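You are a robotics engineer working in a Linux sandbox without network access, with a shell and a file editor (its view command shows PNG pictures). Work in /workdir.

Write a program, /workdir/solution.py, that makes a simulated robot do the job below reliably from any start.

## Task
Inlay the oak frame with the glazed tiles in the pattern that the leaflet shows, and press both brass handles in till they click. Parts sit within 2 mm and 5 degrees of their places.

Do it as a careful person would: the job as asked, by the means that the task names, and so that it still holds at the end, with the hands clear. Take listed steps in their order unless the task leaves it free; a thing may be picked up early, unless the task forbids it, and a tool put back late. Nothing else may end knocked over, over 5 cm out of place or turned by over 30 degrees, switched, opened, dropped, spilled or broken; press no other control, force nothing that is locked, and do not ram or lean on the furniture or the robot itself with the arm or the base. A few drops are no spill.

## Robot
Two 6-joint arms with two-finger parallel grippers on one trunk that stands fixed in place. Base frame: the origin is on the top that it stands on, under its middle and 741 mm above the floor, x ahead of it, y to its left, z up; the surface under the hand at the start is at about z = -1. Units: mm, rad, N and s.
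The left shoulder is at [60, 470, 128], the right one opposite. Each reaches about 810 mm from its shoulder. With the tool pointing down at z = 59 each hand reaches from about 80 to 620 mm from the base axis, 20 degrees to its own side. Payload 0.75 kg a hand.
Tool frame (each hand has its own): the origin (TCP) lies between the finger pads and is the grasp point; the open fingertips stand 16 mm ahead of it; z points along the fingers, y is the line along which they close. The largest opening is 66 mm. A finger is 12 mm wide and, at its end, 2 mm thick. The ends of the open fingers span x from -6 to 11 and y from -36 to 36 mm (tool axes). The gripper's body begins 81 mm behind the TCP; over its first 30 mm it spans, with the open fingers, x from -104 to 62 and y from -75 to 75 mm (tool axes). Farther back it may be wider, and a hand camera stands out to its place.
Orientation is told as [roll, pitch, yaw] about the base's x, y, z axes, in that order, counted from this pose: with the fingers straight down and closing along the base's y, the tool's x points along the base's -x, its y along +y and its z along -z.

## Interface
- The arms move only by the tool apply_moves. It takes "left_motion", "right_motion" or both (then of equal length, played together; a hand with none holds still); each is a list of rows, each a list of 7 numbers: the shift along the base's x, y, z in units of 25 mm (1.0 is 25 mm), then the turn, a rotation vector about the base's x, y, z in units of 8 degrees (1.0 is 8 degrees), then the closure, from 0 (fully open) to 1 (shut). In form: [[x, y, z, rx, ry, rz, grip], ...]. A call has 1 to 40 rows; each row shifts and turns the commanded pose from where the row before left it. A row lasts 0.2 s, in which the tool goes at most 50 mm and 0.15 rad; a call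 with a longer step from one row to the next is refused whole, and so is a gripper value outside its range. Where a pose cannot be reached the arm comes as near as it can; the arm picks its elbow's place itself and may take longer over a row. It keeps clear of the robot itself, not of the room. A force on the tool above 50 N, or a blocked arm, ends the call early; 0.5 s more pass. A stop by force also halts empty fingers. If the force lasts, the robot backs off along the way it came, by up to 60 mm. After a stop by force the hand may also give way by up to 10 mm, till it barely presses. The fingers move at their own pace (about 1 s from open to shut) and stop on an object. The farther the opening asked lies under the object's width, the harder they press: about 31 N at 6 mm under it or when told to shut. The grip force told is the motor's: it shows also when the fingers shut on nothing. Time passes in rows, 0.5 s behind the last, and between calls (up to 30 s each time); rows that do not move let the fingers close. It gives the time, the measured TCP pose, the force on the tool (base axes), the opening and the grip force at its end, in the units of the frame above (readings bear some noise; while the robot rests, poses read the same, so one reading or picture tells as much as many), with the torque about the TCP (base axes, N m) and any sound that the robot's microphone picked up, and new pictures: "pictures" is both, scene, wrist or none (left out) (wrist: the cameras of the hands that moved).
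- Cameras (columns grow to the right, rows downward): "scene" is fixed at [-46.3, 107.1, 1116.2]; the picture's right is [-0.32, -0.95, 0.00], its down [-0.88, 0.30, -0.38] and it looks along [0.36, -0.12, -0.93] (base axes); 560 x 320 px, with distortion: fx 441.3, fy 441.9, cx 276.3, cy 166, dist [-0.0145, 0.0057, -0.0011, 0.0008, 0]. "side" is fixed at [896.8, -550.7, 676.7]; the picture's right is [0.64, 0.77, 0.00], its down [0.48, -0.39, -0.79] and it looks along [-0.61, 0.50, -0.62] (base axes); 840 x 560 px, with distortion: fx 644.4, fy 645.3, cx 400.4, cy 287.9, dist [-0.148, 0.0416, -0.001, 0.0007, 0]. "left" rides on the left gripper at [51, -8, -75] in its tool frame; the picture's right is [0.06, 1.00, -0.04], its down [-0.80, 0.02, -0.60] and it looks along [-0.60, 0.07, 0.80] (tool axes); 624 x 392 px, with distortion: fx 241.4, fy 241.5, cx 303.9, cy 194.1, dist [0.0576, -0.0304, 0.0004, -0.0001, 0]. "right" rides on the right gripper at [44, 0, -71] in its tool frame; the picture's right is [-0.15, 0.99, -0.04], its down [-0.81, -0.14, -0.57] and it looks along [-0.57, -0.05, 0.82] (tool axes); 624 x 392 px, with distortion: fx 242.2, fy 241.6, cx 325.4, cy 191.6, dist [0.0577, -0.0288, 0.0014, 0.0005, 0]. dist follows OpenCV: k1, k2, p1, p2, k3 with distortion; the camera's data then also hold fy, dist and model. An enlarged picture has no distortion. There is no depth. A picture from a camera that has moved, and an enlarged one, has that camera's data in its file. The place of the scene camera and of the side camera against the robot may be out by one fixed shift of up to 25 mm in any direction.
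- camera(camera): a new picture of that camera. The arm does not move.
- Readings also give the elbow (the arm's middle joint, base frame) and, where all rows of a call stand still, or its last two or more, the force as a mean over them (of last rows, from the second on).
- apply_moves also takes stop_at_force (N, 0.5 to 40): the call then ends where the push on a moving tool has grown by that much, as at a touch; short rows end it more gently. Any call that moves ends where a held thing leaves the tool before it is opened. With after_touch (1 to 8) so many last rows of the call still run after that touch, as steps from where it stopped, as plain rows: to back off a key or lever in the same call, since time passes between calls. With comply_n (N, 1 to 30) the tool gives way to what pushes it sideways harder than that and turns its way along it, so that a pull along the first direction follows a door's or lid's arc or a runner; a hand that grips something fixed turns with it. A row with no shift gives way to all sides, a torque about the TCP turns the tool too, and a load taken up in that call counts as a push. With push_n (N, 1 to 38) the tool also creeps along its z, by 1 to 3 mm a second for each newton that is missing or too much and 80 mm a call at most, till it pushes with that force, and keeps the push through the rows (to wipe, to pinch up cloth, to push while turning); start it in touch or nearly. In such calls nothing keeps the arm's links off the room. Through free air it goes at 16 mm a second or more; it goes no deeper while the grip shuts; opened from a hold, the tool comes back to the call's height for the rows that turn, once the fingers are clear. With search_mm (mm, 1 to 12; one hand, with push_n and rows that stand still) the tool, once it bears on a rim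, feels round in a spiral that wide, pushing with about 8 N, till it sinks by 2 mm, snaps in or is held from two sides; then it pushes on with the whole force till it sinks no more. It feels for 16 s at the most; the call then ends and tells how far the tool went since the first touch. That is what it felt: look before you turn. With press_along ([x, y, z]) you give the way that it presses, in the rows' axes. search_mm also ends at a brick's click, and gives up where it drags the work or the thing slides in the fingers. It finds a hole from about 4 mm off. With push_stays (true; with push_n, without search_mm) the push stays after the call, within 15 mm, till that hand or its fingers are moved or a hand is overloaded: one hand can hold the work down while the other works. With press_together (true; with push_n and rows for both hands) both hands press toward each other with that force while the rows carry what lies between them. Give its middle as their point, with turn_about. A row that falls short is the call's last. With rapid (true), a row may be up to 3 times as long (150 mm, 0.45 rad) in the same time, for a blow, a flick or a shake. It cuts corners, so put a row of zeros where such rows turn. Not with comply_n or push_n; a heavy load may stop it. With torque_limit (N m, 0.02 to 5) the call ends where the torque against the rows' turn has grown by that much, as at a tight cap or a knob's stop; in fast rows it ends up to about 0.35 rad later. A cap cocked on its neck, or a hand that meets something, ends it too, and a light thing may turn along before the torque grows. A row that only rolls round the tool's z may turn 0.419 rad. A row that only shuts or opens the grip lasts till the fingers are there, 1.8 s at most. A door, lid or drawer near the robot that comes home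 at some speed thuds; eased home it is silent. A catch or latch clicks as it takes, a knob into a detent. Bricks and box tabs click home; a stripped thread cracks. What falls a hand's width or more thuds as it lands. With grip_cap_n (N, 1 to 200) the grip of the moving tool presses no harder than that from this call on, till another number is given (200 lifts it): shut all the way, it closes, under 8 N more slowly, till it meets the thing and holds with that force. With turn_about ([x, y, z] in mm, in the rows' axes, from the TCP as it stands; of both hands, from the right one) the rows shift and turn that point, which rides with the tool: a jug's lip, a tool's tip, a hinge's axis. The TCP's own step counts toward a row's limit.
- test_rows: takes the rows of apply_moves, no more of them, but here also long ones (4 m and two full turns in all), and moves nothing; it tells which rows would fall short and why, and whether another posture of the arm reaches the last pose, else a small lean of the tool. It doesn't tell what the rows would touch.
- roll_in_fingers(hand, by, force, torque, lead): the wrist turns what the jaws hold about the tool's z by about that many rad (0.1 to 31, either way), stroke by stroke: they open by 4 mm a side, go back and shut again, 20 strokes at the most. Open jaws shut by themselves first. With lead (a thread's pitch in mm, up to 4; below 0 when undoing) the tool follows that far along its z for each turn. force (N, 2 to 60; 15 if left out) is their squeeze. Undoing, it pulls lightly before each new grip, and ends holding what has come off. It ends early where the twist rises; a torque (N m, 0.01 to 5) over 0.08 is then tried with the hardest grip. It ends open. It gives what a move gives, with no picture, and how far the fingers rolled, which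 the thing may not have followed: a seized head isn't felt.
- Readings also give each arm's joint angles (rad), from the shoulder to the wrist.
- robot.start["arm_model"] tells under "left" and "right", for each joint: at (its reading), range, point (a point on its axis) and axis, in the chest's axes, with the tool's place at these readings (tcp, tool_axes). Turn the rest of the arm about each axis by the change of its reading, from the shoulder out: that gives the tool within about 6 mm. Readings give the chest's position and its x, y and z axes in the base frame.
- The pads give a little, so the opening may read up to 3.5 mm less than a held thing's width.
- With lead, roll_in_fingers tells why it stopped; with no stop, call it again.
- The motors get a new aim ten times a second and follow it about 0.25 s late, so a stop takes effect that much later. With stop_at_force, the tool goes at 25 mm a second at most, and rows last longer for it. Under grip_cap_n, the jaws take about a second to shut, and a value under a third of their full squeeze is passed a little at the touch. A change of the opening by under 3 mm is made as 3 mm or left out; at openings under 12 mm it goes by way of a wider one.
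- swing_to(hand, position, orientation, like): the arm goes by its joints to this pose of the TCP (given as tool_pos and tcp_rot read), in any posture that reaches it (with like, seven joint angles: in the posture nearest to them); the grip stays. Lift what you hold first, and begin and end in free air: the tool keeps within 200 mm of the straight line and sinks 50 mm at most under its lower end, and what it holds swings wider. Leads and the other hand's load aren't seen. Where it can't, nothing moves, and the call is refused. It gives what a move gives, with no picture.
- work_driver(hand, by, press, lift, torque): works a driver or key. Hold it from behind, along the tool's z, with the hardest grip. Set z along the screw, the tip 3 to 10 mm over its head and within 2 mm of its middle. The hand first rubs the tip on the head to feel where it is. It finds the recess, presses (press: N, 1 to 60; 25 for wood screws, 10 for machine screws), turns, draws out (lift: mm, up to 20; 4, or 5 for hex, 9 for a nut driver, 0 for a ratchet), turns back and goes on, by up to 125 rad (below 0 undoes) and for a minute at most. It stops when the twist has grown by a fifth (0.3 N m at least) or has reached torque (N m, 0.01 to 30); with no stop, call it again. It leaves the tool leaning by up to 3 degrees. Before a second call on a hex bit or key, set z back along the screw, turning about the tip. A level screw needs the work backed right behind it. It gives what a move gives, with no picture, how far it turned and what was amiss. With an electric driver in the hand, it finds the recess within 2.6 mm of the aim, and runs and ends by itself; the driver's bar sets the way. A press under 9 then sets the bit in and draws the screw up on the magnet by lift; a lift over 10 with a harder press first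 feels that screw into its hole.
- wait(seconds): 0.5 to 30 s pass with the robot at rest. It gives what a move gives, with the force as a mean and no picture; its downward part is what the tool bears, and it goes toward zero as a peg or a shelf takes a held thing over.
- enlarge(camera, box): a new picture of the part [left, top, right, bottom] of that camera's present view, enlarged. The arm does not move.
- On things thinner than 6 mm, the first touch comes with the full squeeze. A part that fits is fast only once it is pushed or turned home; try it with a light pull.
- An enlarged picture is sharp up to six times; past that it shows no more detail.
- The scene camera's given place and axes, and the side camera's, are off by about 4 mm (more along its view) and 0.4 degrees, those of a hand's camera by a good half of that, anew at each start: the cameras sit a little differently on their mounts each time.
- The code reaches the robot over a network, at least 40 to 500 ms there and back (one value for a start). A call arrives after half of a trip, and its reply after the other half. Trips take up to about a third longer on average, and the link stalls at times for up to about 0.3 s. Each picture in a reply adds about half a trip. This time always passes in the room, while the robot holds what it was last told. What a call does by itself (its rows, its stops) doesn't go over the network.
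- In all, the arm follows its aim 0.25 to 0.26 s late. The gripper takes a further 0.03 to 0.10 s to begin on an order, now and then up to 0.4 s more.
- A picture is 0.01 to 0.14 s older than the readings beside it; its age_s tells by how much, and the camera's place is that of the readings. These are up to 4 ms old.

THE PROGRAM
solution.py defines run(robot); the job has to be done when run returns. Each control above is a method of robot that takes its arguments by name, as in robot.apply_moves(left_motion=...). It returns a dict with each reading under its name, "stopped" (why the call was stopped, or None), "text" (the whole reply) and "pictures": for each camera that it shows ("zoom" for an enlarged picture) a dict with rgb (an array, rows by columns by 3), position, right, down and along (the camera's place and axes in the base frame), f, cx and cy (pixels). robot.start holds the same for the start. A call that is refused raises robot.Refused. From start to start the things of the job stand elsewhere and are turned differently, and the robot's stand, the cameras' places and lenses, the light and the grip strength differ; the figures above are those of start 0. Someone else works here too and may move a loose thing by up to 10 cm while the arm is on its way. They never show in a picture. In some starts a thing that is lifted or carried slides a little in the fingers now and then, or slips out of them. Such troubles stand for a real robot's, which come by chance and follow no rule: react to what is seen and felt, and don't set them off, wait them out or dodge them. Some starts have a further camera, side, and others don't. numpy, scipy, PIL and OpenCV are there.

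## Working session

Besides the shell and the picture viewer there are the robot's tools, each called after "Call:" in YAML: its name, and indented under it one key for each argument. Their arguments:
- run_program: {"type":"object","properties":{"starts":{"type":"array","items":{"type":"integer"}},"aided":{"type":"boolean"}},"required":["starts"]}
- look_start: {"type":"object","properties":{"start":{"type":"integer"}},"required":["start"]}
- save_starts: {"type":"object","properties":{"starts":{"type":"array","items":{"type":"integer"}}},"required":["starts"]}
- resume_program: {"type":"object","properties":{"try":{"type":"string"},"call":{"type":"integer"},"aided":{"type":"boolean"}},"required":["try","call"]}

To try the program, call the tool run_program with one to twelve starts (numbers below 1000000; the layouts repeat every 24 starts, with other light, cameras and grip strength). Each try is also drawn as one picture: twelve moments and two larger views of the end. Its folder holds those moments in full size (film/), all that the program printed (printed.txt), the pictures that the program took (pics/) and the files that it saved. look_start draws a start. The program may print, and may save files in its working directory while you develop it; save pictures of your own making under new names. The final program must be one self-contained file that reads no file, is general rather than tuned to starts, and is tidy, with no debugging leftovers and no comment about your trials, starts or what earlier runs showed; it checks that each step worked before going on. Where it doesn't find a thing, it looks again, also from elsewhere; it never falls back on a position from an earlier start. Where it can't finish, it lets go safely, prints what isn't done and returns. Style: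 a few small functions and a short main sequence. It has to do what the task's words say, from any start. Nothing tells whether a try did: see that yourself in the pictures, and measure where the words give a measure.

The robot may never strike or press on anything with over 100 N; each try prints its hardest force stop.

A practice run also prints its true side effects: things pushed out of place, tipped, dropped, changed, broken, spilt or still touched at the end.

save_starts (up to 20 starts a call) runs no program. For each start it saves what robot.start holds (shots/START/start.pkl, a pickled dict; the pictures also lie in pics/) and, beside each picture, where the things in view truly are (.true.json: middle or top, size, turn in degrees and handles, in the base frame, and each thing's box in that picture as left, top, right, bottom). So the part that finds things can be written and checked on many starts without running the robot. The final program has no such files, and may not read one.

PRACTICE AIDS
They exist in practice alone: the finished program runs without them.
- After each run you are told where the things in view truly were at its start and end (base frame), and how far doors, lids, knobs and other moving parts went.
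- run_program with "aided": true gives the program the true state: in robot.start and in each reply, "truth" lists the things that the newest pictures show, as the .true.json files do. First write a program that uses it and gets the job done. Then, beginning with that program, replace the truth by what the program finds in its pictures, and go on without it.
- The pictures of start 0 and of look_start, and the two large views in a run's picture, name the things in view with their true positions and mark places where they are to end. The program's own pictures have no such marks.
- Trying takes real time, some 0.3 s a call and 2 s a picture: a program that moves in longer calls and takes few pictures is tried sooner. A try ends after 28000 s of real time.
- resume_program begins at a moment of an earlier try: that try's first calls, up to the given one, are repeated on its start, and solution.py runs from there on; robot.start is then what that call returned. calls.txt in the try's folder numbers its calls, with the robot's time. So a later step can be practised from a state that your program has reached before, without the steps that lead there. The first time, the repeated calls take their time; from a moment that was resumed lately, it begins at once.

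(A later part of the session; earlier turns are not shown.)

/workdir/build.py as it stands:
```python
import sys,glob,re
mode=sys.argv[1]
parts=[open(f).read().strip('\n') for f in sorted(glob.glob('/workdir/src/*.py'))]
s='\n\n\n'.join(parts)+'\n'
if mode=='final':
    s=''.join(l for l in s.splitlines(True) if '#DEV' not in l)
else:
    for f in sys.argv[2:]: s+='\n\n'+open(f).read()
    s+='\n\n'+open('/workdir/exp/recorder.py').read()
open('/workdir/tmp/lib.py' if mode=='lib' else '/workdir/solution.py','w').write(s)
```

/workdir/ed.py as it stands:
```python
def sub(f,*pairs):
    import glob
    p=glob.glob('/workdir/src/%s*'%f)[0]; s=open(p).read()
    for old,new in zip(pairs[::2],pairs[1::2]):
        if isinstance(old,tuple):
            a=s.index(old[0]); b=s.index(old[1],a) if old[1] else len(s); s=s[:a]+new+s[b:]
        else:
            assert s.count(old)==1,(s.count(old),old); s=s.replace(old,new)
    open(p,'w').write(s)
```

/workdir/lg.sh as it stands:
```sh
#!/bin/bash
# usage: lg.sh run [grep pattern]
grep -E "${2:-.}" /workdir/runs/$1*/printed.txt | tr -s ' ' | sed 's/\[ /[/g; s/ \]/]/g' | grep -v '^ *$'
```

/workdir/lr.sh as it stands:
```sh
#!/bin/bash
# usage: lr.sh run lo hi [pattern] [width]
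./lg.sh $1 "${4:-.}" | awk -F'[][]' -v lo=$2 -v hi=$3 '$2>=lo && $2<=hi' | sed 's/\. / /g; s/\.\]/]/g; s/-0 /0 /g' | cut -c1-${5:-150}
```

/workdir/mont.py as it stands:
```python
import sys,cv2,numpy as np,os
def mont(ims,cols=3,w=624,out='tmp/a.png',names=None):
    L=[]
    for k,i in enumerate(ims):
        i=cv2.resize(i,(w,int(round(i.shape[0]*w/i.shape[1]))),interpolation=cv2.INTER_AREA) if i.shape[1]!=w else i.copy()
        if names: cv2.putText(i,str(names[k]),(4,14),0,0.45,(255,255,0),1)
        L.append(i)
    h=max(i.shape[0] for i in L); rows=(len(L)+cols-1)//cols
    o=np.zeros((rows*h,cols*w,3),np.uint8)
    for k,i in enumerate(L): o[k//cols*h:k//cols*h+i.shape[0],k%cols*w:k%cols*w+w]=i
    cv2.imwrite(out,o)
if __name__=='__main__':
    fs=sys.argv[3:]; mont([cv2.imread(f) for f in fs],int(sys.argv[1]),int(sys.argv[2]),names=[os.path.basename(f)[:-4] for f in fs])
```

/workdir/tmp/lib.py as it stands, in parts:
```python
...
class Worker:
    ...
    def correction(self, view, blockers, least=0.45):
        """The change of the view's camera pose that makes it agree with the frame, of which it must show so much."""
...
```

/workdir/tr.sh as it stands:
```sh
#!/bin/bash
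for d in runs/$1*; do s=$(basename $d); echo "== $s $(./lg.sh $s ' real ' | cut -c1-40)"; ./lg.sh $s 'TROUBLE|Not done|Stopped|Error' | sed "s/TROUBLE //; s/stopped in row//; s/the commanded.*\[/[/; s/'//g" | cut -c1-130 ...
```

```bash
cd /workdir && cat src/50_bench* src/60_plan*
```

```text
# ---------------------------------------------------------------- what lies where

class Thing:
    """A body at a place; for a part also what is known of its colour."""

    def __init__(self, shape, place):
        self.shape, self.place = shape, place
        self.tint, self.seen_close, self.score = np.zeros(2), False, 1.0
        self.glazed = np.zeros(3)       # the way that a tile on its edge has been seen to face

    @property
    def middle(self):
        return carry(self.place, self.shape.middle)

    @property
    def corners(self):
        return carry(self.place, self.shape.corners)

    @property
    def core(self):
        return carry(self.place, self.shape.core)

    @property
    def rim(self):
        return carry(self.place, self.shape.edges(1000 * self.place[2, :3])[:, :3])

    @property
    def on_edge(self):
        return self.shape is not HANDLE and abs(self.place[2, 2]) < 0.5

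    @property
    def colour(self):
        red, yellow = self.tint
        if self.shape is HANDLE:
            return "brass"
        if 0.3 < red < 0.57 and -0.04 < yellow - red < 0.33:
            return "clay"
        if red - yellow / 2 > 0.25:
            return "red"
        if red < (-0.12 if self.shape is SQUARE else -0.3):
            return "teal"
        return "yellow" if yellow > 0.55 else "white"

    @property
    def in_kit(self):
        """Whether a part of its shape can look like this; glare makes any glaze white."""
        return self.colour in ["white", "clay"] + [colour for colour, shape, _ in STEPS if shape is self.shape]

    def distance(self, points):
        return self.shape.distance(carry(inv(self.place), points))

    def misfit(self, goal):
        """How far its corners are from where they would be at the goal: sideways and in height."""
        gaps = self.corners - carry(self.nearest(goal), self.shape.corners)
        return norm(gaps[:, :2], axis=1).max(), abs(gaps[:, 2]).max()

    def nearest(self, goal):
        """Of the poses that come to the same as the goal, the one that is least turned from its own."""
        return max((goal @ twin for twin in self.shape.twins), key=lambda place: place[:3, 0] @ self.place[:3, 0])

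    def likeness(self, view):
        """What its colour in the view adds to its score: a tile stands out, and brass is yellower than what is round it."""
        if self.shape is not HANDLE:
            return 2 * min(0, np.quantile(view.salience(self.core), 0.3) - SALIENT)
        yellow = [view.tones_at(self.core + shift) @ (-0.5, 1.5, -1) for shift in [0 * Z, *ring(0 * Z, 9)[:, :3]]]
        return 0.4 * np.mean(yellow[0] > np.quantile(yellow, 0.6, axis=0) + 0.1)

    def foot_shown(self, view):
        """How much plainer a stripe of clay the view shows below the tile's glazed side than above it."""
        start, end, _ = max(self.shape.sides, key=lambda side: side[2] @ (inv(self.place) @ view.camera)[:3, 3])
        heights = OVER[2, 3] / 2 + np.arange(-12, 12.1, 0.5)
        points = carry(self.place, line(start, end, 1, 5)[:, :3] + heights[:, None, None] * Z)
        warmth = -np.diff(np.float32(view.sample(view.values, view.pixels(points))))
        stripe = (warmth[:, 5:-5] - np.maximum(warmth[:, :-10], warmth[:, 10:])).max(2)
        return np.mean(stripe[:, :14].max(1) - stripe[:, -14:].max(1))

    def note_face(self, view):
        """A tile's outline is the same either way up; turn it so that its clay is where the views show that."""
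        if self.on_edge:
            self.glazed = self.glazed + self.foot_shown(view) * self.place[:3, 2]
            print('  foot', self.foot_shown(view).round(), self.glazed.round()) #DEV
        if self.place[:3, 2] @ (self.glazed if self.on_edge else -Z if self.colour == "clay" else Z) < 0:
            self.place = self.place @ OVER

    def note_colour(self, view):
        """Glare only ever pales a glaze, so the strongest tint seen is kept."""
        self.tint = max(self.tint, view.tint(self.core), key=norm)


ROBOT = Thing(TRUNK, np.eye(4))


class Slot:
    """A part's place in the frame."""

    def __init__(self, colour, shape, place):
        self.colour, self.shape, self.place, self.filled = colour, shape, place, False

    def __str__(self):
        return f"{self.colour} {self.shape.name} at {self.place[:2, 3].round()}"


def clearance(things, points, most=30.0):
    """How far each point is from the nearest of the things, up to `most`."""
    flat = np.reshape(points, (-1, 3))
    result, low, high = np.full(len(flat), most), flat.min(0) - most, flat.max(0) + most
    for thing in things:
        corners = thing.corners
        if (corners.max(0) > low).all() and (corners.min(0) < high).all():
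            near = flat[:, 2] < corners[:, 2].max() + most
            result[near] = np.minimum(result[near], thing.distance(flat[near]))
    return result.reshape(np.shape(points)[:-1])


def resting(shape, attitude, spot):
    """The shape in this attitude with its middle over the spot and its lowest point at its level."""
    offset = np.append(carry(attitude, shape.middle)[:2], (shape.corners @ attitude[2, :3]).min())
    return pose(spot - offset) @ attitude


def recognise(view, shapes, spot, radius):
    """Unknown things of these shapes within `radius` of the spot, the best seen first."""
    things, unknown = [], view.unknown()
    for group, rare in enumerate((0, 1, 1)):
        for shape in shapes:
            guesses = [resting(shape, yawed(yaw) @ attitude, spot) for attitude in shape.attitudes[group]
                       for yaw in range(0, 360 // (len(shape.twins) if attitude[2, 2] == 1 else 1), 6 + 3 * rare)]
            for guess, tilt in product(search(view, shape, guesses, radius), (DEG / 4, 20 * DEG)[rare:]):
                place, found = fit([view], shape, guess, 4, (10, 10, 4, tilt, tilt, 10 * DEG))
                print('      ', shape.name, group, round(found, 2)) if VERBOSE>1 else 0 #DEV
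                thing = Thing(shape, place)
                thing.note_colour(view)
                shown, new = (view.sample(mask, view.pixels(thing.rim)).mean() for mask in (view.clear, unknown))
                doubt = 0.03 * (rare + (tilt > DEG)) + ((place - guess)[2, 3] / 30) ** 2 + (1 - shown) ** 2
                thing.score = found + thing.likeness(view) - doubt
                if thing.score > 0.55 and new > 0.2 and thing.in_kit and clearance(view.known, thing.core).min() > -0.5:
                    things.append(thing)
        if any(thing.score > thing.shape.sure for thing in things):
            break
    for whole, piece in product(things, things):            # a piece of a tile can look like a smaller one
        if whole.score > 0.62 and (whole.shape, piece.shape) in [(SQUARE, LARGE), (SQUARE, SMALL), (LARGE, SMALL)]:
            if view.sample(view.cover([whole.corners]), view.pixels(piece.core)).mean() > 0.8:
                piece.score = min(piece.score, whole.score - 0.05)
    return sorted(things, key=lambda thing: -thing.score)


class Bench:
    """The frame, the loose parts and all that the hands have to keep clear of."""

    def __init__(self, frame, view):
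        guesses = [raised(frame, -BOARD) @ yawed(yaw) for yaw in np.arange(-8, 8.1, 0.5)]
        mat, found = best_fit([view], MAT, search(view, MAT, guesses, 120, 2.5), reach=8,
                              spread=(20, 20, 0.01, 1e-4, 1e-4, DEG))
        guesses = [mat @ pose((0, -175, MAT.bottom)) @ yawed(yaw) @ turned(60 * DEG * X) for yaw in range(170, 191)]
        leaflet, shown = best_fit([view], LEAFLET, search(view, LEAFLET, guesses, 100, 2.5), reach=10,
                                  spread=(20, 20, 0.1, DEG, DEG, 3 * DEG))
        if min(found, shown) < 0.18:
            raise Trouble("the mat or the leaflet was not found")
        self.frame, self.mat, self.easel = Thing(FRAME, frame), Thing(MAT, mat), Thing(EASEL, leaflet)
        self.strips = [Thing(STRIP, fit([view], STRIP, mat @ pose((x, -110, 0)), 6, (5, 5, 0.01, 1e-4, 1e-4, DEG))[0])
                       for x in (-75, 75)]
        self.furniture = [self.easel, ROBOT]
        self.slots = [Slot(colour, shape, place) for colour, shape, places in STEPS for place in places]
        self.loose, self.doubtful = [], []
        self.failed = []                        # things that could not be taken as they were seen
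        self.first = self.latest = view.halved()
        self.bare = copy(self.first)            # the scene camera's first view, to be moved along with the frame

    def place(self, slot):
        return self.frame.place @ slot.place

    def on_table(self, points):
        return (abs(carry(inv(self.mat.place), points)[..., :2]) < (585, 330)).all(-1) & (self.easel.distance(points) > 0)

    def is_wood(self, thing):
        """Whether the scene camera sees only the bare frame or a strip where the thing would be."""
        core, view = thing.core, self.latest
        wood = (abs(carry(inv(self.frame.place), core)[:, :2]) < OUTER).all(1) & (view.change(self.bare, core) < 0.18)
        for strip in self.strips:
            tone = np.median(view.tones_at(strip.core), axis=0)
            wood |= (strip.distance(core) < 20) & (norm(view.tones_at(core) - tone, axis=1) < 0.18)
        return wood.mean() > 0.5

    def is_laid(self, thing):
        slot = self.slot_at(thing)
        return slot is not None and slot.filled and thing.colour in (slot.colour, "white")

    def slot_at(self, thing):
        """The slot of its shape that the thing lies in, or nearly so."""
        return next((slot for slot in self.slots if slot.shape is thing.shape and thing.misfit(self.place(slot))[0] < 9), None)

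    def laid(self):
        return [Thing(slot.shape, self.place(slot)) for slot in self.slots if slot.filled]

    def ground(self):
        return [Thing(TABLE, self.mat.place), self.mat, self.frame] + self.strips + self.laid()

    def obstacles(self, but=None):
        return self.ground() + self.furniture + [thing for thing in self.loose if thing is not but]

    def under(self, point):
        """The spot on the table, mat or frame under the point."""
        column = grid(point[:1], point[1:2], self.mat.place[2, 3] + np.arange(30, -13, -0.5))
        return column[np.argmax(clearance(self.ground(), column) < 0.25)]

    def around(self, part):
        """The things that may hide some of the part."""
        return [thing for thing in [self.frame] + self.laid() + self.loose
                if thing is not part and thing.distance(part.middle) < 60]

    def put_right(self, thing, view):
        """Level the thing on even ground, and shift it along the line of sight till it rests on the ground."""
        if self.slot_at(thing):
            return
        ups = [thing.place[:3, :3] @ (rest @ twin)[2, :3] for rest, twin in product(thing.shape.rests, thing.shape.twins)]
        tilt, rough = np.cross(max(ups, key=Z.dot), Z), np.ptp([self.under(point)[2] for point in thing.core[3::4]])
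        if norm(tilt) < (3.5 if rough > 1 or thing.shape is HANDLE else 12) * DEG:
            thing.place = pose(thing.middle, tilt) @ pose(-thing.middle) @ thing.place
        shifts = np.outer(np.linspace(-0.04, 0.04, 201), (view.camera - thing.place)[:3, 3])
        shifts += np.outer(np.linspace(-5, 5, 201), unit(shifts[-1]))
        upright = thing.shape is HANDLE and thing.place[2, 2] > 0.95         # its pins may be in a strip's holes
        ground = [body for body in self.ground() if not (upright and body in self.strips)]
        leeway = ring(0 * Z, 2, 6)[:, None, None, :3]
        free = clearance(ground, thing.corners + shifts[:, None] + leeway).min(2).max(0) > 0.05
        thing.place = pose(min(shifts[1:][free[1:] & ~free[:-1]], key=norm, default=0 * Z)) @ thing.place

    def missing(self):
        """The shapes of which fewer lie about than are still needed."""
        needed = [slot.shape for slot in self.slots if not slot.filled]
        return {shape for shape in needed if sum(thing.shape is shape for thing in self.loose) < needed.count(shape)}

    def leads(self, view):
        """Spots where the view shows corners that nothing known accounts for, plain and new ones first."""
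        level = self.mat.place[2, 3]
        points = view.ground(2 * np.indices(view.size // 2).T.reshape(-1, 2), level + THICK)
        reach = self.on_table(points)
        changed = np.minimum(self.latest.change(self.first, points), self.latest.change(self.bare, points)) > 0.25
        reach, *blobs = (cv2.resize(np.uint8(mask).reshape(view.size[::-1] // 2), view.size)
                         for mask in (reach, changed, view.salience(points) > SALIENT))
        changed, salient = (cv2.dilate(cv2.erode(mask, np.ones((5, 5))), np.ones((9, 9))) for mask in blobs)
        fixed = [carry(thing.place, [end + z * Z for end in side[:2] for z in (thing.shape.bottom, thing.shape.top)])
                 for thing in [self.mat] + self.strips for side in thing.shape.sides]
        reach &= ~view.cover([carry(self.easel.place, LEAFLET.corners), *TRUNK.pieces, *fixed], 3)
        slopes = gradients(cv2.GaussianBlur(np.float32(view.rgb), (0, 0), 0.5))
        slopes *= reach * (0.3 + salient) / (slopes[0] + slopes[1] + 200) / (1 + 2 * view.cover([self.frame.corners], 3))
        slopes[:2] += 5 * changed * slopes[:2].sum(0)       # where the scene has changed, any edge will do
        window = int(35 * view.f / (view.camera[2, 3] - level))
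        while True:
            slopes *= view.unknown()
            xx, yy, xy = (cv2.blur(part, (window, window)) for part in slopes)
            pixel = cv2.minMaxLoc(xx + yy - np.hypot(xx - yy, 2 * xy))[3]
            print('   strength', (xx + yy - np.hypot(xx - yy, 2 * xy)).max()) if VERBOSE else 0 #DEV
            slopes *= cv2.circle(np.ones_like(reach), pixel, int(0.65 * window), 0, -1)
            yield self.under(view.ground(pixel, level + THICK / 2)[0])

    def renew(self, view):
        """See where the frame now is, and forget the loose things where the scene has changed."""
        guesses = [self.frame.place @ yawed(yaw) for yaw in range(-30, 31, 2)]
        place, found = best_fit([view], FRAME, [self.frame.place] + search(view, FRAME, guesses, 110, 2),
                                reach=6, spread=(10, 10, 0.01, 1e-4, 1e-4, 2 * DEG))
        print('  renew', round(found, 2), d6(self.frame.place, place)) #DEV
        if found > 0.3 and self.frame.misfit(place)[0] > 0.7:
            self.bare.camera = place @ inv(self.frame.place) @ self.bare.camera
            self.frame.place = place
        before, self.latest, self.doubtful = self.latest, view.halved(), []
        self.loose = [thing for thing in self.loose if before.change(self.latest, thing.rim).mean() < 0.07]

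    def survey(self, view):
        """Follow up the leads in the view till all parts are found."""
        view.known = self.loose + self.laid()
        holders = [carry(strip.place, x * X) for strip, x in product(self.strips, (-25, 25))]
        for count, spot in enumerate(chain(holders, islice(self.leads(view.halved()), 18 + len(self.slots) - len(view.known)))):
            if count > 7 and not self.missing():
                break
            print('   lead', spot.round()) if VERBOSE else 0 #DEV
            things = recognise(view.crop(spot, 110), (SQUARE, LARGE, SMALL, HANDLE), spot, 40)
            things = [thing for thing in things if self.on_table(thing.middle) and not (self.is_wood(thing) or self.is_laid(thing))]
            for thing, failed in product(things, self.failed):
                thing.score -= 0.12 * (thing.shape is failed.shape and norm(thing.middle - failed.middle) < 12)
            things.sort(key=lambda thing: -thing.score)
            if things and things[0].score > (0.78 if things[0].shape in self.missing() else things[0].shape.sure):
                self.put_right(things[0], view)
                self.loose.append(things[0])
                view.known.append(things[0])
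                print('      ', getattr(things[0].shape, 'name', 'strip'), p6(things[0].place), round(things[0].score, 2), things[0].tint) if VERBOSE else 0 #DEV
            else:
                self.doubtful += {thing.shape: thing for thing in reversed(things)}.values()
        self.doubtful = [thing for thing in self.doubtful if clearance(self.loose, thing.core).min() > 3]
# ---------------------------------------------------------------- choosing arm, grasp and way

Plan = namedtuple("Plan", "arm grasp aside width leeway goal slot")    # no slot: the goal is a stop on the way


def room(obstacles, tools, pieces):
    """For each tool pose, how far these pieces of the hand keep from the obstacles."""
    points = np.concatenate(pieces, axis=-2)
    placed = points @ np.swapaxes(tools[..., :3, :3], -1, -2) + tools[..., None, :3, 3]
    return (clearance(obstacles, placed, 24.0) - 0.05 * (TIP[2] - points[..., 2]).clip(0)).min(-1)


def allowed(arm, tools, opening):
    """For each tool pose, whether the robot will take it to be clear of itself; it goes by the poses commanded."""
    opening = np.broadcast_to(opening, len(tools))
    result = ROBOT.distance(tools[:, :3, 3]) > 100
    if not result.all():
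        commanded = np.array([arm.chain(joints - arm.sag(joints)) for joints in arm.solve(tools[~result])[0]])
        result[~result] = room([ROBOT], commanded, fingers(opening[~result])) > 3
    return result


def strain(arms, obstacles, tools, opening):
    """For each arm and tool pose, how awkward it is; infinite where it can't be had."""
    tilt, opening = np.arccos(-tools[:, 2, 2].clip(-1, 1)), np.broadcast_to(opening, len(tools))
    costs = []
    for arm in arms:
        joints, margins = arm.solve(tools)
        fine = (margins > 0.15) & arm.reaches(raised(tools, 55)) & (tilt < 66 * DEG)
        if fine.any():
            fine[fine] = (allowed(arm, tools[fine], opening[fine])
                          & (room(obstacles, tools[fine], BODY + [piece - 45 * Z for piece in BODY[1::2]]) > 2)
                          & (room([ROBOT], tools[fine], fingers(opening[fine])) > 2))
        cost = (tilt / 0.45) ** 2 + 0.4 / margins.clip(0.1) + 0.1 * joints[:, 5] ** 2
        costs.append(np.where(fine, cost + np.tanh(abs(joints - arm.joints).max(1)), np.inf))
    return np.array(costs)


def pick_costs(arms, obstacles, shape, place, onward=0, leeway=10, gap=0.3):
    """For each arm and grasp the cost of picking the part up there and going on, and for each grasp its best shift.

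    The fingers come `leeway` wider than the part and keep `gap` from all else.
    """
    tools, costs = place @ shape.grasps, np.tile(shape.costs, (2, 1)) + onward
    some = np.isfinite(costs).any(0)
    if some.any():
        costs[:, some] += strain(arms, obstacles, tools[some], shape.widths[some] + 10)
        costs[:, some] += np.where([arm.reaches(tools[some] @ pose(-45 * Z)) for arm in arms], 0, np.inf)
    some, best = np.isfinite(costs).any(0), np.zeros(len(tools), int)
    shifts = grid([0], leeway * np.array([0, -0.3, 0.3]), shape.depth * np.array([0, -0.25, -0.5, -0.8]))
    if some.any():
        gaps = np.array([room(obstacles, tools[some] @ pose(shift), fingers(shape.widths[some] + leeway)) for shift in shifts])
        extras = np.where(gaps > gap, 0.7 * (3 - gaps).clip(0), np.inf) + abs(shifts) @ [[0], [0.4], [1.2]]
        costs[:, some] += extras.min(0)
        best[some] = extras.argmin(0)
    return costs, shifts[best]


def put_costs(arms, obstacles, shape, place):
    """For each arm and grasp the cost of setting the part down there."""
    tools = raised(place, 11) @ shape.grasps
    costs = strain(arms, obstacles, place @ shape.grasps, shape.widths + 10)
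    some = np.isfinite(costs).any(0)
    if some.any():
        costs[:, some] += np.where(room(obstacles, tools[some], fingers(shape.widths[some] + 6)) > 0.5, 0, np.inf)
    return costs


def stops(bench, thing):
    """Where a part may be set down on its way, the last stop first."""
    shape, frame = thing.shape, bench.frame.place
    spots = [*grid([120], (0, -70, 70), [0]), *carry(frame, grid((-220, 220), (-40, 40), [0]))]
    for kinds in shape.stops:
        yield [resting(shape, yawed(yaw) @ kind, bench.under(spot))
               for spot, kind, yaw in product(spots, kinds, range(0, 360, 45))]


def easiest(arms, obstacles, spots, opening):
    """The arm and tool pose that bring the fingertips to one of the spots with least strain, near the first if it can be."""
    tools, _, costs = pinches([(spot, 0, norm((spot - spots[0])[:, 3]) / 2) for spot in spots])
    costs = costs + strain(arms, obstacles, tools, opening)
    if costs.min() == np.inf:
        raise Trouble(f"no hand gets to {spots[0][:3, 3].round()}")
    arm, tool = np.unravel_index(costs.argmin(), costs.shape)
    return arms[arm], tools[tool]


def plan_move(arms, bench, thing, slots, failures):
    """The next move that brings the part to one of the slots, by as few stops as can be, if there is one."""
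    shape, obstacles = thing.shape, bench.obstacles(but=thing)
    others = bench.furniture + bench.laid() + [other for other in bench.loose if other is not thing]
    squeeze = shape is HANDLE and failures % 3 < 2          # the fingers can find their own way past a round bar
    for leeway, gap in [(10, 0.3)] + [(5, -2.5)] * squeeze:
        picks, shifts = pick_costs(arms, obstacles, shape, thing.place, 0, leeway, gap)
        if picks.min() < np.inf:
            break
    else:
        return None
    picks += 2 * max(0, failures - 1) * np.random.default_rng(failures).random(picks.shape)
    onward = np.full(picks.shape, np.inf)
    for stage, places in enumerate(chain([map(bench.place, slots)], stops(bench, thing))):
        goals, costs = [], [np.full(picks.shape, np.inf)]
        for index, place in enumerate(places):
            part = Thing(shape, place)
            if stage == 0 or clearance(others, np.vstack([part.corners, part.core])).min() > 10:
                rest = pick_costs(arms, obstacles, shape, place, onward)[0].min() if stage else 0
                for twin in shape.twins * int(rest < np.inf):
                    goals.append((place @ twin, None if stage else slots[index]))
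                    costs.append(put_costs(arms, obstacles, shape, place @ twin) + rest)
        totals = costs + picks
        goal, arm, grasp = np.unravel_index(totals.argmin(), totals.shape)
        if totals.min() < np.inf:
            print('  plan', stage, arms[arm].name, 'cost', totals.min().round(1), 'pick', p6(thing.place @ shape.grasps[grasp] @ DOWN), shifts[grasp], 'put', p6(goals[goal - 1][0] @ shape.grasps[grasp] @ DOWN)) #DEV
            return Plan(arms[arm], shape.grasps[grasp] @ pose(shifts[grasp]), shifts[grasp, 1],
                        shape.widths[grasp], leeway, *goals[goal - 1])
        onward = np.minimum(onward, np.min(costs, axis=0))
    return None


def way_out(bench, thing):
    """The free slide along the ground that gives the part most room."""
    steps = np.arange(0, 101, 4)
    shifts = np.multiply.outer(steps, ring(0 * Z, 1, 72)[:, :3])
    points = np.vstack([thing.rim * (1, 1, 0) + thing.middle * Z, thing.corners + 3 * Z])
    gaps = clearance(bench.obstacles(but=thing), points + shifts[:, :, None]).min(2)
    free = np.minimum.accumulate(gaps) > min(gaps[0, 0], 3) - 1.5
    others = [other for other in bench.loose + [bench.frame] if other is not thing]
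    gain = sum(clearance(things, thing.middle + shifts, most) for things, most in ((bench.furniture, 75.0), (others, 50.0)))
    return shifts.reshape(-1, 3)[((gain - 0.1 * abs(steps[:, None] - 25)) * free).argmax()]
```

```bash
cd /workdir && python3 - <<'E'
from ed import sub
sub('70', '''    def correction(self, view, blockers, least=0.45):
        """The change of the view's camera pose that makes it agree with the frame, of which it must show so much."""''',
'''    def correction(self, view, blockers, whole=True):
        """The change of the view's camera pose that makes it agree with the frame, which it shows whole or in part."""''',
'''        if found < least:''', '''        if whole and found < 0.45:''',
'''[part], least=0.1)''', '''[part], whole=False)''')
E
./tr.sh 023 | cut -c1-220
```

```text
== 023_start114 [1576] real 2642 cpu 361
[1086] the frame is not where it was [insert, align, measure, frame_views, correction]
[1140] the frame is not where it was [insert, align, measure, frame_views, correction]
[1173] a handle is not where it was seen [look_over, look_from, inspect]
[1229] the frame is not where it was [insert, align, measure, frame_views, correction]
[1278] the frame is not where it was [insert, align, measure, frame_views, correction]
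[1328] the frame is not where it was [insert, align, measure, frame_views, correction]
[1361] a handle is not where it was seen [look_over, look_from, inspect]
[1408] the frame is not where it was [insert, align, measure, frame_views, correction]
[1453] a handle is not where it was seen [look_over, look_from, inspect]
== 023_start117 [1347] real 3593 cpu 781
[595] the left arm was stopped: out of reach [pick, move, follow, send]
[628] the left arm was stopped: out of reach [pick, move, follow, send]
[719] the left arm was stopped: out of reach [pick, move, follow, send]
[940] the left arm was stopped:  15 (left hand): the held thing left the tool; [insert, bring, go, follow, send]
== 023_start118 [1889] real 3911 cpu 845
[962] a handle is not where it was seen [look_over, look_from, inspect]
[1114] a handle is not where it was seen [approach, inspect]
[1141] a handle is not where it was seen [look_over, look_from, inspect]
[1166] a handle is not where it was seen [look_over, look_from, inspect]
[1345] the handle could not be lined up [insert, align]
[1576] the handle did not go in [insert]
== 023_start123 [1263] real 2267 cpu 348
[1074] the frame is not where it was [insert, align, measure, frame_views, correction]
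[1135] the handle could not be lined up [insert, align]
== 023_start126 [1121] real 1464 cpu 143
[762] the small triangle was lost from sight [seat, track]
== 023_start132 [1955] real 6164 cpu 2413
[756] a large triangle is not where it was seen [approach, inspect]
[1054] the small triangle was not gripped well [pick]
[1155] the small triangle was lost from sight [seat, track]
[1329] a small triangle is not where it was seen [approach, inspect]
[1412] a small triangle is not where it was seen [approach, inspect]
[1498] a small triangle is not where it was seen [approach, inspect]
[1584] row 1 steps farther than a row can; nothing moved [pick, settle, send, call, call, _answer]
== 023_start134 [1224] real 1572 cpu 151
[573] the large triangle was lost from sight [pick, look_again, track]
== 023_start139 [2009] real 4871 cpu 1019
[135] the square was lost from sight [pick, look_again, track]
[347] the square could not be lined up [insert, align]
[516] the square was lost from sight [insert, align, measure, track]
[994] the right arm was stopped: out of reach [pick, move, follow, send]
[1027] the right arm was stopped: out of reach [pick, move, follow, send]
[1114] the right arm was stopped: out of reach [pick, move, follow, send]
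[1542] the small triangle could not be lined up [insert, align]
[1630] the small triangle could not be lined up [insert, align]
== 023_start140 [1979] real 7371 cpu 3230
[276] the right arm was stopped:  6 (right hand): the held thing left the tool; the commande [insert, bring, go, follow, send]
[380] the left arm was stopped:  4 (left hand): the held thing left the tool; [pick, move, follow, send]
[521] the left arm was stopped:  9 (left hand): the held thing left the tool; [insert, bring, go, follow, send]
[998] a small triangle is not where it was seen [approach, inspect]
[1058] a small triangle is not where it was seen [look_over, look_from, inspect]
[1157] a small triangle is not where it was seen [approach, inspect]
[1237] a small triangle is not where it was seen [look_over, look_from, inspect]
[1315] a small triangle is not where it was seen [look_over, look_from, inspect]
[1393] a small triangle is not where it was seen [look_over, look_from, inspect]
[1471] a small triangle is not where it was seen [look_over, look_from, inspect]
[1549] a small triangle is not where it was seen [look_over, look_from, inspect]
[1641] a small triangle is not where it was seen [look_over, look_from, inspect]
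[1721] a small triangle is not where it was seen [look_over, look_from, inspect]
[1813] a small triangle is not where it was seen [approach, draw_out, look_over, look_from, inspect]
[1893] a small triangle is not where it was seen [look_over, look_from, inspect]
[1979] a small triangle is not where it was seen [approach, inspect]
 TROUBLES.append(1); assert len(TROUBLES) < MAXT #DEV
AssertionError
== 023_start143 [1360] real 2970 cpu 515
[953] the left arm was stopped: out of reach [look_over, look_from, reach, go, follow, send]
```

```bash
cd /workdir && cat src/30_arm* 
```

```text
# ---------------------------------------------------------------- the arms

JOINTS = [0, 1, 3, 4, 5, 6]             # the readings that belong to real joints
KINK = 0.196                            # the elbow's reading with the arm stretched
OPEN = 66.0
BODY = [grid((-35, 0, 35), (-75, -38, 0, 38, 75), (-81, -125)),        # rails
        grid((-104, -75, -45), (-25, 0, 25), (-81, -110, -145)),       # bracket
        grid((40, 62), (-22, 22), (-62, -100)),                        # camera
        grid((-40, 40), (-40, 40), (-160, -200, -240))]                # wrist


def fingers(opening):
    """Points on each of the two fingers in the tool frame, for one opening or several."""
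    x, y, back = np.vstack([grid((-1, 0, 1), (0, 1), (0, 4, 10, 20, 35, 60)), grid((-0.5, 0.5), (0, 1), [0])]).T
    finger = np.c_[x * (6.3 + 0.21 * back), y * (2 + 0.4 * back), -back] + np.multiply.outer(opening, [Y / 2])
    return [TIP + finger * (1, side, 1) for side in (-1, 1)]


class Arm:
    """An arm with its camera. Its poses are true ones, corrected by `zero` and `mount`."""

    def __init__(self, robot, name):
        self.robot, self.name, self.side = robot, name, 1 if name == "left" else -1
        model = robot.start["arm_model"][name]
        links = np.diff([model["point"][index] for index in (1, 3, 5)] + [model["tcp"]], axis=0)
        self.shoulder, self.lengths = model["point"][1] + np.round(robot.start["chest position"]), norm(links, axis=1)
        self.signs = np.where([1, 0, 0, 1, 0, 1], np.sign(model["axis"][0][2]), 1)
        self.range = np.array(model["range"])[JOINTS]
        self.range[2, 0] = KINK + 0.05
        self.zero = np.zeros(6)         # true joint angles less their readings
        self.camera, self.snapped = Camera(robot, name), False
        self.read(robot.wait(seconds=0.5))
        self.mount = inv(self.pose) @ camera_pose(self.camera.whole)
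        self.opening = self.width
        self.aim = None                 # joint angles of the commanded pose, where known

    def read(self, reply):
        """Take the joint angles from the tool's pose, which is told more finely than they are."""
        turn = Rotation.from_euler("xyz", reply[self.name + "_tcp_rot"]).as_rotvec()
        self.joints = self.solve(pose(reply[self.name + "_tool_pos"], turn) @ DOWN)[0][0] + self.zero
        self.width = reply[self.name + "_width"]
        self.force = np.array(reply[self.name + "_wrist_force"])
        self.snapped |= any(sound in str(reply.get("heard")) for sound in ("snap", "click"))

    def chain(self, joints):
        """The tool's pose at these true joint angles."""
        (waist, shoulder, elbow, twist, bend, roll), (upper, fore, hand) = joints * self.signs, self.lengths
        return (pose(self.shoulder, waist * Z) @ turned((shoulder + KINK) * Y) @ pose(upper * Z, (elbow - KINK) * Y)
                @ pose(fore * Z, twist * Z) @ turned(bend * Y) @ pose(hand * Z, roll * Z))

    def pose_at(self, joints):
        return self.chain(joints + self.zero)

    @property
    def pose(self):
        return self.pose_at(self.joints)

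    def solve(self, goals):
        """For each goal the joint readings that put the tool there, and how far they keep from their limits."""
        goals, (upper, fore, hand) = np.reshape(goals, (-1, 4, 4)), self.lengths
        wrist = goals[:, :3, 3] - hand * goals[:, :3, 2] - self.shoulder
        elbow = np.arccos((((wrist ** 2).sum(1) - upper ** 2 - fore ** 2) / (2 * upper * fore)).clip(-1, 0.992))
        shoulder = np.arccos(unit(wrist)[:, 2]) - np.arctan2(fore * np.sin(elbow), upper + fore * np.cos(elbow))
        turn = (Rotation.from_euler("ZY", np.c_[heading(wrist.T), shoulder + elbow]).inv().as_matrix() @ goals[:, :3, :3]).T
        joints = np.c_[heading(wrist.T), shoulder - KINK, elbow + KINK, heading(turn[2]), np.arccos(turn[2, 2].clip(-1, 1)),
                       np.arctan2(turn[1, 2], -turn[0, 2])] * self.signs - self.zero
        return joints, np.c_[joints - self.range[:, 0], self.range[:, 1] - joints, joints[:, 4] - 0.2].min(1)

    def reaches(self, goals):
        return self.solve(goals)[1] > 0.15

    def anchor(self):
        """Make the commanded pose known by commanding the pose that the arm has."""
        self.aim = self.joints - self.sag(self.joints)
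        tool = self.chain(self.aim)
        angles = Rotation.from_matrix((tool @ DOWN)[:3, :3]).as_euler("xyz")
        self.read(self.robot.swing_to(hand=self.name, position=tool[:3, 3].tolist(), orientation=angles.tolist(),
                                      like=np.insert(self.aim, 2, 0).tolist()))

    def sag(self, joints, way=0):
        """How far weight and friction keep the joints from their aim as they move this way."""
        (_, upper, fore, twist, bend, _), sin, cos = joints + (0, KINK, joints[1], 0, 0, 0), np.sin, np.cos
        load = 5.7 * sin(upper) + 3.3 * sin(fore)       # N m at the shoulder
        weight = [0, 3 * load, 1 + 7 * sin(fore), -10 * sin(fore) * sin(twist) * sin(bend),
                  6.5 * (cos(fore) * sin(bend) + sin(fore) * cos(twist) * cos(bend)), 0]
        return (weight - way * np.array([2.4, 5 + 1.5 * abs(load), 7.5, 3.3, 4, 3.2])) / 1000

    def rows(self, aims, start):
        tools = [self.chain(joints) for joints in [start, *aims]]
        closure = float(np.clip(1 - self.opening / OPEN, 0, 1))
        return [(between(a, b) / np.repeat([25, 8 * DEG], 3)).tolist() + [closure] for a, b in zip(tools, tools[1:])]

    def send(self, aims):
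        """Command these joint aims one after the other."""
        for first in range(0, len(aims), 40):
            batch = aims[first:first + 40]
            reply = self.robot.apply_moves(**{self.name + "_motion": self.rows(batch, self.aim)})
            self.read(reply)
            self.aim = batch[-1]
            if reply["stopped"] or "out of reach" in reply["text"]:
                print([l[:200] for l in reply["text"].split("\n") if "out of reach" in l]) #DEV
                raise Trouble(f"the {self.name} arm was stopped: {reply['stopped'] or 'out of reach'}")

    def follow(self, path):
        """Take the joints along the path, each aimed so far ahead that it does move."""
        steps = np.diff([self.joints, *path], axis=0)
        ways = np.sign(steps) * (abs(steps) > 3e-4)
        taut = [self.joints - self.sag(self.joints, 0.6 * ways[0])] * (len(path) > 1)
        self.send(self.paced(taut + [joints - self.sag(joints, way) for joints, way in zip(path, ways)]))
        if abs(self.joints - path[-1]).max() > 0.12:
            raise Trouble(f"the {self.name} arm fell short")

    def paced(self, aims):
        """The aims with long steps divided into rows, and without the steps too small for the arm to notice."""
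        result, aims = [self.aim], list(aims)
        while aims:
            change = between(self.chain(result[-1]), self.chain(aims[0]))
            length = max(norm(change[:3]) / 46, norm(change[3:]) / 0.146)
            if length > 1:
                aims[:1] = np.linspace(result[-1], aims[0], int(length) + 2)[1:]
            else:
                result += [aims.pop(0)] * int(length > 0.008)
        return result[1:]

    def path(self, goals):
        """For each goal the joint readings that bring the tool as near as can be."""
        return list(np.clip(self.solve(goals)[0], *(self.range + (0.04, -0.04)).T))

    def straight(self, start, goal, stride=25.0):
        """Joint path along a straight line, `stride` mm a row."""
        change = between(start, goal)
        steps = int(max(norm(change[:3]) / stride, norm(change[3:]) / 0.12)) + 1
        return self.path([moved(start, change * (step + 1) / steps) for step in range(steps)])

    def move(self, goal, stride=10.0):
        self.follow(self.straight(self.pose, goal, stride))

    def route(self, goal, height):
        """Joint path up to `height` at least, across with the wrist on a straight line, and down to the goal."""
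        start, end = ends = [raised(tool, max(0, height - tool[2, 3])) for tool in (self.pose, goal)]
        first, last = self.path(ends)
        tools = [self.pose_at(joints) for joints in np.linspace(first, last, 7)]
        swing = 6 * max(norm(between(a, b)[3:]) for a, b in zip(tools, tools[1:]))
        tools = []
        for share in np.linspace(0, 1, int(max(norm((end - start)[:3, 3]) / 40, swing / 0.135)) + 2)[1:]:
            tool, blend = self.pose_at(first + share * (last - first)), start + share * (end - start)
            wrist = (blend[:3, 3] - self.lengths[2] * blend[:3, 2] - self.shoulder)[:2]
            wrist += unit(wrist) * max(0, 230 - norm(wrist)) * np.sin(share * np.pi)
            tool[:3, 3] = *(self.shoulder[:2] + wrist + self.lengths[2] * tool[:2, 2]), blend[2, 3]
            tools.append(tool)
        return (self.straight(self.pose, start) * int(height > self.pose[2, 3]) + self.path(tools)
                + self.straight(end, goal) * int(height > goal[2, 3]))

    def travel(self, goal, height):
        self.follow(self.route(goal, height))

    def settle(self, goal, within, tries, points=TIP + grid((-20, 20), (-20, 20), [0])):
        """Bring these points of the tool to rest where they are at the goal, by the wrist alone if that will do."""
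        def miss(tool):
            gaps = carry(tool, points) - carry(goal, points)
            return max(norm(gaps[:, :2], axis=1).max() / within, abs(gaps[:, 2]).max() / (within + 0.6))

        extra = np.zeros(6)
        for _ in range(tries):
            if miss(self.pose) < 1:
                break
            error, before = between(np.eye(4), inv(self.pose) @ goal), self.joints
            swing = np.cross(Z, error[:3]) / self.lengths[2] + error[5] * Z
            swung = self.pose @ pose(-self.lengths[2] * Z, swing) @ pose(self.lengths[2] * Z)
            change = self.path([swung if miss(swung) < 0.85 and before[4] > 0.5 else goal])[0] - before
            change *= abs(change) > 0.001
            self.send(self.paced([before + change + extra - self.sag(before, 0.9 * np.sign(change))]))
            extra = np.clip(extra + 0.2 * (before + change - self.joints), -0.008, 0.008)

    def yielding(self, force):
        """How far the joints have to be aimed beyond where they are for the tool to push with this force."""
        levers = [(self.pose_at(self.joints + turn) - self.pose)[:3, 3] for turn in np.eye(6) / 1000]
        return np.array([3, 3, 3, 8, 8, 0]) / 1000 * (levers @ force)

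    def grip(self, opening):
        """Open or shut the fingers to this opening and wait till they are there."""
        self.opening = opening
        self.send([self.aim] * 2)

    def look(self, points=None, margin=0.0):
        return self.masked(self.camera.look(self.pose @ self.mount, points, margin))

    def masked(self, view, pieces=()):
        knuckles = [grid((-10, 24), side * (self.width / 2 + np.array([9, 48])), (-42, -72)) for side in (-1, 1)]
        leeway = grid(*[(-0.7, 0.7)] * 3)[:, None]
        view.clear &= ~view.cover([carry(self.pose, np.vstack(piece + leeway))
                                   for piece in [*fingers(self.width), *knuckles, *pieces]], 2)
        return view

    def park(self):
        spot = pose((190, self.side * 680, 200), self.side * Z) @ DOWN
        if norm(between(self.pose, spot)[:3]) > 30:
            self.travel(spot, 150)
```

```bash
cd /workdir && ./lr.sh 023_start117 570 760 'NEXT|plan|out of reach|TROUBLE|gripped|inspect' 260; echo; ./lr.sh 023_start139 975 1160 'NEXT|plan|out of reach|TROUBLE|gripped' 260; echo;  ./lr.sh 023_start143 940 975 'NEXT|plan|out of reach|TROUBLE|gripped' 260
```

```text
[586] NEXT white large triangle [193.8 391.8 10.3 0 0 0.4] [0.02 0.07]
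[591] inspect l 0.98 [194.2 392.2 9.9 0 0 0.4] [-0.6 0.4 2.5 2.1 -0.8 0] [0.02 0.09]
[591] plan 0 left cost 2.6 pick [197.5 392.2 32.7 0 0 0.4] [0 0 0] put [236 58.1 41.7 0 0 -90]
[595] ["left hand out of reach, approached as far as the arm can: row 5 (row 5: the arm would meet the robot's body; short by 4.0 mm and 0.0 rad)"]
[595] Trying again: the left arm was stopped: out of reach
[595] TROUBLE the left arm was stopped: out of reach ['pick', 'move', 'follow', 'send']
[618] NEXT white large triangle [193.8 391.8 10.3 0 0 0.3] [0.03 0.08]
[621] inspect l 0.98 [194 392.5 9.8 0 0 0.3] [-0.4 0.5 3.1 2.3 -0.1 -0] [0.02 0.08]
[621] plan 0 left cost 2.8 pick [197.3 392.5 32.6 0 0 0.3] [0 0 0] put [236 58.1 41.7 0 0 -90]
[624] inspect l 0.98 [193.8 392.2 9.8 0 0 0.3] [-0.4 0.2 1.8 1.8 -1.2 0] [0.04 0.11]
[628] ["left hand out of reach, approached as far as the arm can: row 3 (row 3: the arm would meet the robot's body; short by 4.0 mm and 0.0 rad)"]
[628] Trying again: the left arm was stopped: out of reach
[628] TROUBLE the left arm was stopped: out of reach ['pick', 'move', 'follow', 'send']
[702] NEXT white large triangle [213.5 -354.3 10.4 0 0 -99.9] [0.03 0.07]
[705] inspect r 0.98 [213.1 -354 9.9 0 0 -99.8] [-0.3 -0.1 0.3 -0.9 1.8 -0] [0.28 1.1]
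[705] NEXT white large triangle [492.2 -354.2 6 -26.1 4.9 -78.4] [0.23 1.13]
[708] inspect r 0.74 [491.2 -355.4 5.8 -27.2 6 -78.4] [0 0 0 0 0 0] [0.24 0.88]
[708] NEXT white large triangle [192.9 390.9 13.4 0.1 -0.1 0.3] [0.02 0.08]
[713] inspect l 0.98 [194.1 391.5 9.8 0 0 0.3] [-0.8 -0.3 2.8 -0.1 0 -0] [0.04 0.12]
[713] plan 0 left cost 3.2 pick [197.4 391.6 32.6 0 0 0.3] [0 0 0] put [236 58.1 41.7 0 0 -90]
[719] ["left hand out of reach, approached as far as the arm can: row 2 (row 2: the arm would meet the robot's body; short by 3.0 mm and 0.0 rad)"]
[719] Trying again: the left arm was stopped: out of reach
[719] TROUBLE the left arm was stopped: out of reach ['pick', 'move', 'follow', 'send']

[975] NEXT white large triangle [68.9 -307.8 -7.9 0 0 -19.1] [-0.01 0]
[987] plan 0 right cost 4.1 pick [76.6 -289.7 14.7 0 0 -18.8] [0 0 0] put [368.8 -20.5 35.7 0 0 86.7]
[994] ["right hand out of reach, approached as far as the arm can: row 5 (row 5: the arm would meet the robot's body; short by 3.0 mm and 0.0 rad)"]
[994] Trying again: the right arm was stopped: out of reach
[994] TROUBLE the right arm was stopped: out of reach ['pick', 'move', 'follow', 'send']
[1017] NEXT white large triangle [70.6 -285.8 -8 0 0 -19] [0 0.03]
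[1020] plan 0 right cost 3.9 pick [76 -290.7 14.7 0 0 -19.1] [0 0 0] put [368.8 -20.5 35.7 0 0 86.7]
[1027] ["right hand out of reach, approached as far as the arm can: row 5 (row 5: the arm would meet the robot's body; short by 3.0 mm and 0.0 rad)"]
[1027] Trying again: the right arm was stopped: out of reach
[1027] TROUBLE the right arm was stopped: out of reach ['pick', 'move', 'follow', 'send']
[1101] NEXT white large triangle [348.4 -285 4.5 0 0 -37.4] [0.05 0.72]
[1104] NEXT white large triangle [71.7 -285.7 -4.9 0 0.1 -19] [0 0.05]
[1107] plan 0 right cost 4.4 pick [76.4 -289.8 14.7 0 0 -19.1] [0 0 0] put [368.8 -20.5 35.7 0 0 86.7]
[1114] ["right hand out of reach, approached as far as the arm can: row 5 (row 5: the arm would meet the robot's body; short by 3.0 mm and 0.0 rad)"]
[1114] Trying again: the right arm was stopped: out of reach
[1114] TROUBLE the right arm was stopped: out of reach ['pick', 'move', 'follow', 'send']

[949] NEXT red small triangle [218.8 460.6 1.7 -90 -45 38.4] [0.89 -0.06]
[953] ["left hand out of reach, approached as far as the arm can: row 20 (row 20: the arm would meet the robot's body; short by 7.0 mm and 0.0 rad)"]
[953] Trying again: the left arm was stopped: out of reach
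[953] TROUBLE the left arm was stopped: out of reach ['look_over', 'look_from', 'reach', 'go', 'follow', 'send']
```

```bash
cd /workdir && sed -n 1,200p dev.py; grep -n "TRUNK" -B1 -A6 src/10_shapes.py | head -60; ls exp
```

```text
import os,sys,glob,json,pickle,cv2,numpy as np
os.system('cd /workdir && python3 build.py lib')
exec(open('/workdir/tmp/lib.py').read())
print=builtins.print
from mont import mont
def load(run):
    d=glob.glob('/workdir/runs/%s*'%run)[0]
    start,rec,keep=pickle.load(open(d+'/rec.pkl','rb'))
    zs=sorted(glob.glob(d+'/pics/*zoom.png'),key=lambda f:int(os.path.basename(f).split('_')[0]))
    metas=[r[2]['pictures']['zoom'] for r in rec if isinstance(r[2],dict) and 'zoom' in r[2].get('pictures',{})]
    def view(k):
        m=dict(k.get('meta') or metas[k['n']]); m['rgb']=cv2.imread(zs[k['n']])[...,::-1].copy() if k.get('jpg') is None else cv2.imdecode(k['jpg'],1)
        v=View(m,k['camera']); v.clear=cv2.imdecode(k['clear'],0); return v
    return start,rec,keep,view
def draw(v,items=(),s=1,col=(255,255,0)):
    im=cv2.resize(v.rgb[...,::-1],None,fx=s,fy=s,interpolation=cv2.INTER_CUBIC)
    for shape,place in items:
        for u in v.outline(shape,place)[1]: cv2.circle(im,tuple(int(round(x)) for x in (u+.5)*s-.5),1,col,-1)
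    return im
def p6(T): return np.r_[T[:3,3],Rotation.from_matrix(T[:3,:3]).as_euler('xyz',degrees=True)].round(1)
class Replay:
    class Refused(Exception): pass
    def __init__(s,run):
        d=glob.glob('/workdir/runs/%s*'%run)[0]; s.start,s.rec,s.keep=pickle.load(open(d+'/rec.pkl','rb')); s.i=0
        s.zs=sorted(glob.glob(d+'/pics/*zoom.png'),key=lambda f:int(os.path.basename(f).split('_')[0]))
    def __getattr__(s,name):
        def call(**kw):
            while s.rec[s.i][0]!=name: s.i+=1
            r=s.rec[s.i][2]; s.i+=1
            if 'zoom' in r.get('pictures',{}): z=r['pictures']['zoom']; z['rgb']=cv2.imread(s.zs[z['n']])[...,::-1].copy()
            return r
        return call
def undist(w,camera,s=1.5):
    H,W=w['rgb'].shape[:2]
    m1,m2=cv2.initUndistortRectifyMap(np.array([[w['f'],0,w['cx']-.5],[0,w['fy'],w['cy']-.5],[0,0,1]]),np.array(w['dist']),None,np.array([[w['f']*s,0,w['cx']*s-.5],[0,w['f']*s,w['cy']*s-.5],[0,0,1]]),(int(W*s),int(H*s)),cv2.CV_32FC1)
    return View(dict(rgb=cv2.remap(w['rgb'],m1,m2,cv2.INTER_CUBIC),f=w['f']*s,cx=w['cx']*s,cy=w['cy']*s),camera)
def toolpose(r,h): return pose(r[h+'_tool_pos'],Rotation.from_euler('xyz',r[h+'_tcp_rot']).as_rotvec())@DOWN
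def topview(v,z,x=(-60,760),y=(-620,620),s=1.):
    xs=np.arange(x[1],x[0],-1/s); ys=np.arange(y[1],y[0],-1/s)
    P=np.stack([*np.meshgrid(xs,ys,indexing='ij'),np.full((len(xs),len(ys)),z)],-1)
    return cv2.remap(v.rgb[...,::-1].copy(),v.pixels(P).astype(np.float32),None,cv2.INTER_LINEAR)
SH={getattr(s,'name','strip'):s for s in (SQUARE,LARGE,SMALL,HANDLE,STRIP)}
def shots(run,lo,hi,r=60,w=400):
    """crops with overlays of the kept close views between two call numbers; r>100 shows the wide views instead"""
    st,rec,K,view=load(run); ims=[];names=[]
    for i,k in enumerate(K):
        if not lo<=k['call']<=hi or k['camera'] is None: continue
        v=view(k)
        if 'shape' not in k:
            if r>100 and 'frame' in k: c=v if k['tag']=='wide' else v.crop(k['frame'][:3,3],r); ims.append(draw(c,[(FRAME,k['frame'])]*(k['tag']=='wide'),w/c.size[0])); names.append('%d %s'%(k['call'],k['tag']))
            continue
        sh=SH[k['shape']]
        if k['tag']=='close':
            m=[q for q in K[i:i+3] if q['tag']=='measure']; pl=m[0]['place'] if m else k['part']
        else: pl=k['place']
        c=v.crop(carry(pl,sh.middle),r); s=w/c.size[0]; im=draw(c,[(sh,pl)],s)
        ims.append(im[:w]); names.append('%d %s'%(k['call'],k['tag']))
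    return ims,names
def state(run,call):
    """arms and bench as of the last stock-taking before this call"""
    st,rec,K,view=load(run); R=Replay(run); arms=[Arm(R,'left'),Arm(R,'right')]
    r=[q[2] for q in rec[:call] if isinstance(q[2],dict) and 'left_tool_pos' in q[2]][-1]
    for a in arms: a.zero,a.mount=K[0]['arms'][a.name]; a.read(r)
    scans=[k for k in K if k['tag']=='scan' and k['call']<=call]
    b=Bench(K[0]['frame'],view(scans[0])); b.frame.place=scans[-1]['frame']
    for s,f in zip(b.slots,[k for k in K if 'filled' in k and k['call']<=call][-1]['filled']): s.filled=f
    for n,p,t,s in [k for k in K if k['tag']=='stock' and k['call']<=call][-1]['loose']:
        b.loose.append(Thing(SH[n],p)); b.loose[-1].tint=t; b.loose[-1].score=s
    return arms,b
204-EASEL = Shape(grid((-212, 212), (0, 302), (-200, 0)))       # the leaflet with what is behind it
205:TRUNK = Shape(*[grid((-140, 163), (y - 103, y + 103), (-20, 80)) for y in (-470, 470)],
206-              *[Prism(ring((x, y, 0), radius, 8)[:, :2], -20, top).corners for x, y, radius, top in [
207-                  (0, 0, 60, 75), (0, 0, 30, 250), (60, -470, 78, 200), (60, 470, 78, 200)]])
208-
209-
210-def facing(x, y, way, z=0):
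211-    return pose((x, y, z), (heading(way) - np.pi / 2) * Z)
a_probe.py
an1.py
an2.py
an3.py
base.py
cal.py
e_fine.py
e_geom.py
e_handles.py
e_probe.py
e_scan.py
e_short.py
fitfinger.py
fitgeo.py
fittile.py
jd.py
jd2.py
jd3.py
jd4.py
jd5.py
jd6.py
jd7.py
m1.py
m2.py
meas.py
mk_hard.py
mock.py
recorder.py
simctl.py
simctl2.py
t_bench.py
t_check.py
t_chg.py
t_corr.py
t_corr2.py
t_dbg.py
t_dbg2.py
t_depth.py
t_dims.py
t_flip.py
t_foot.py
t_foot2.py
t_foot3.py
t_foot4.py
t_hard.py
t_hard2.py
t_hdims.py
t_insp.py
t_mask.py
t_mem.py
t_mirror.py
t_mirror2.py
t_mirror3.py
t_mirror4.py
t_miss.py
t_plan.py
t_plan2.py
t_put.py
t_rec.py
t_rec2.py
t_resurvey.py
t_sag.py
t_sag2.py
t_sag3.py
t_sal.py
t_sal2.py
t_sal3.py
t_seat.py
t_survey.py
t_tints.py
t_where.py
t_why.py
t_wide.py
```

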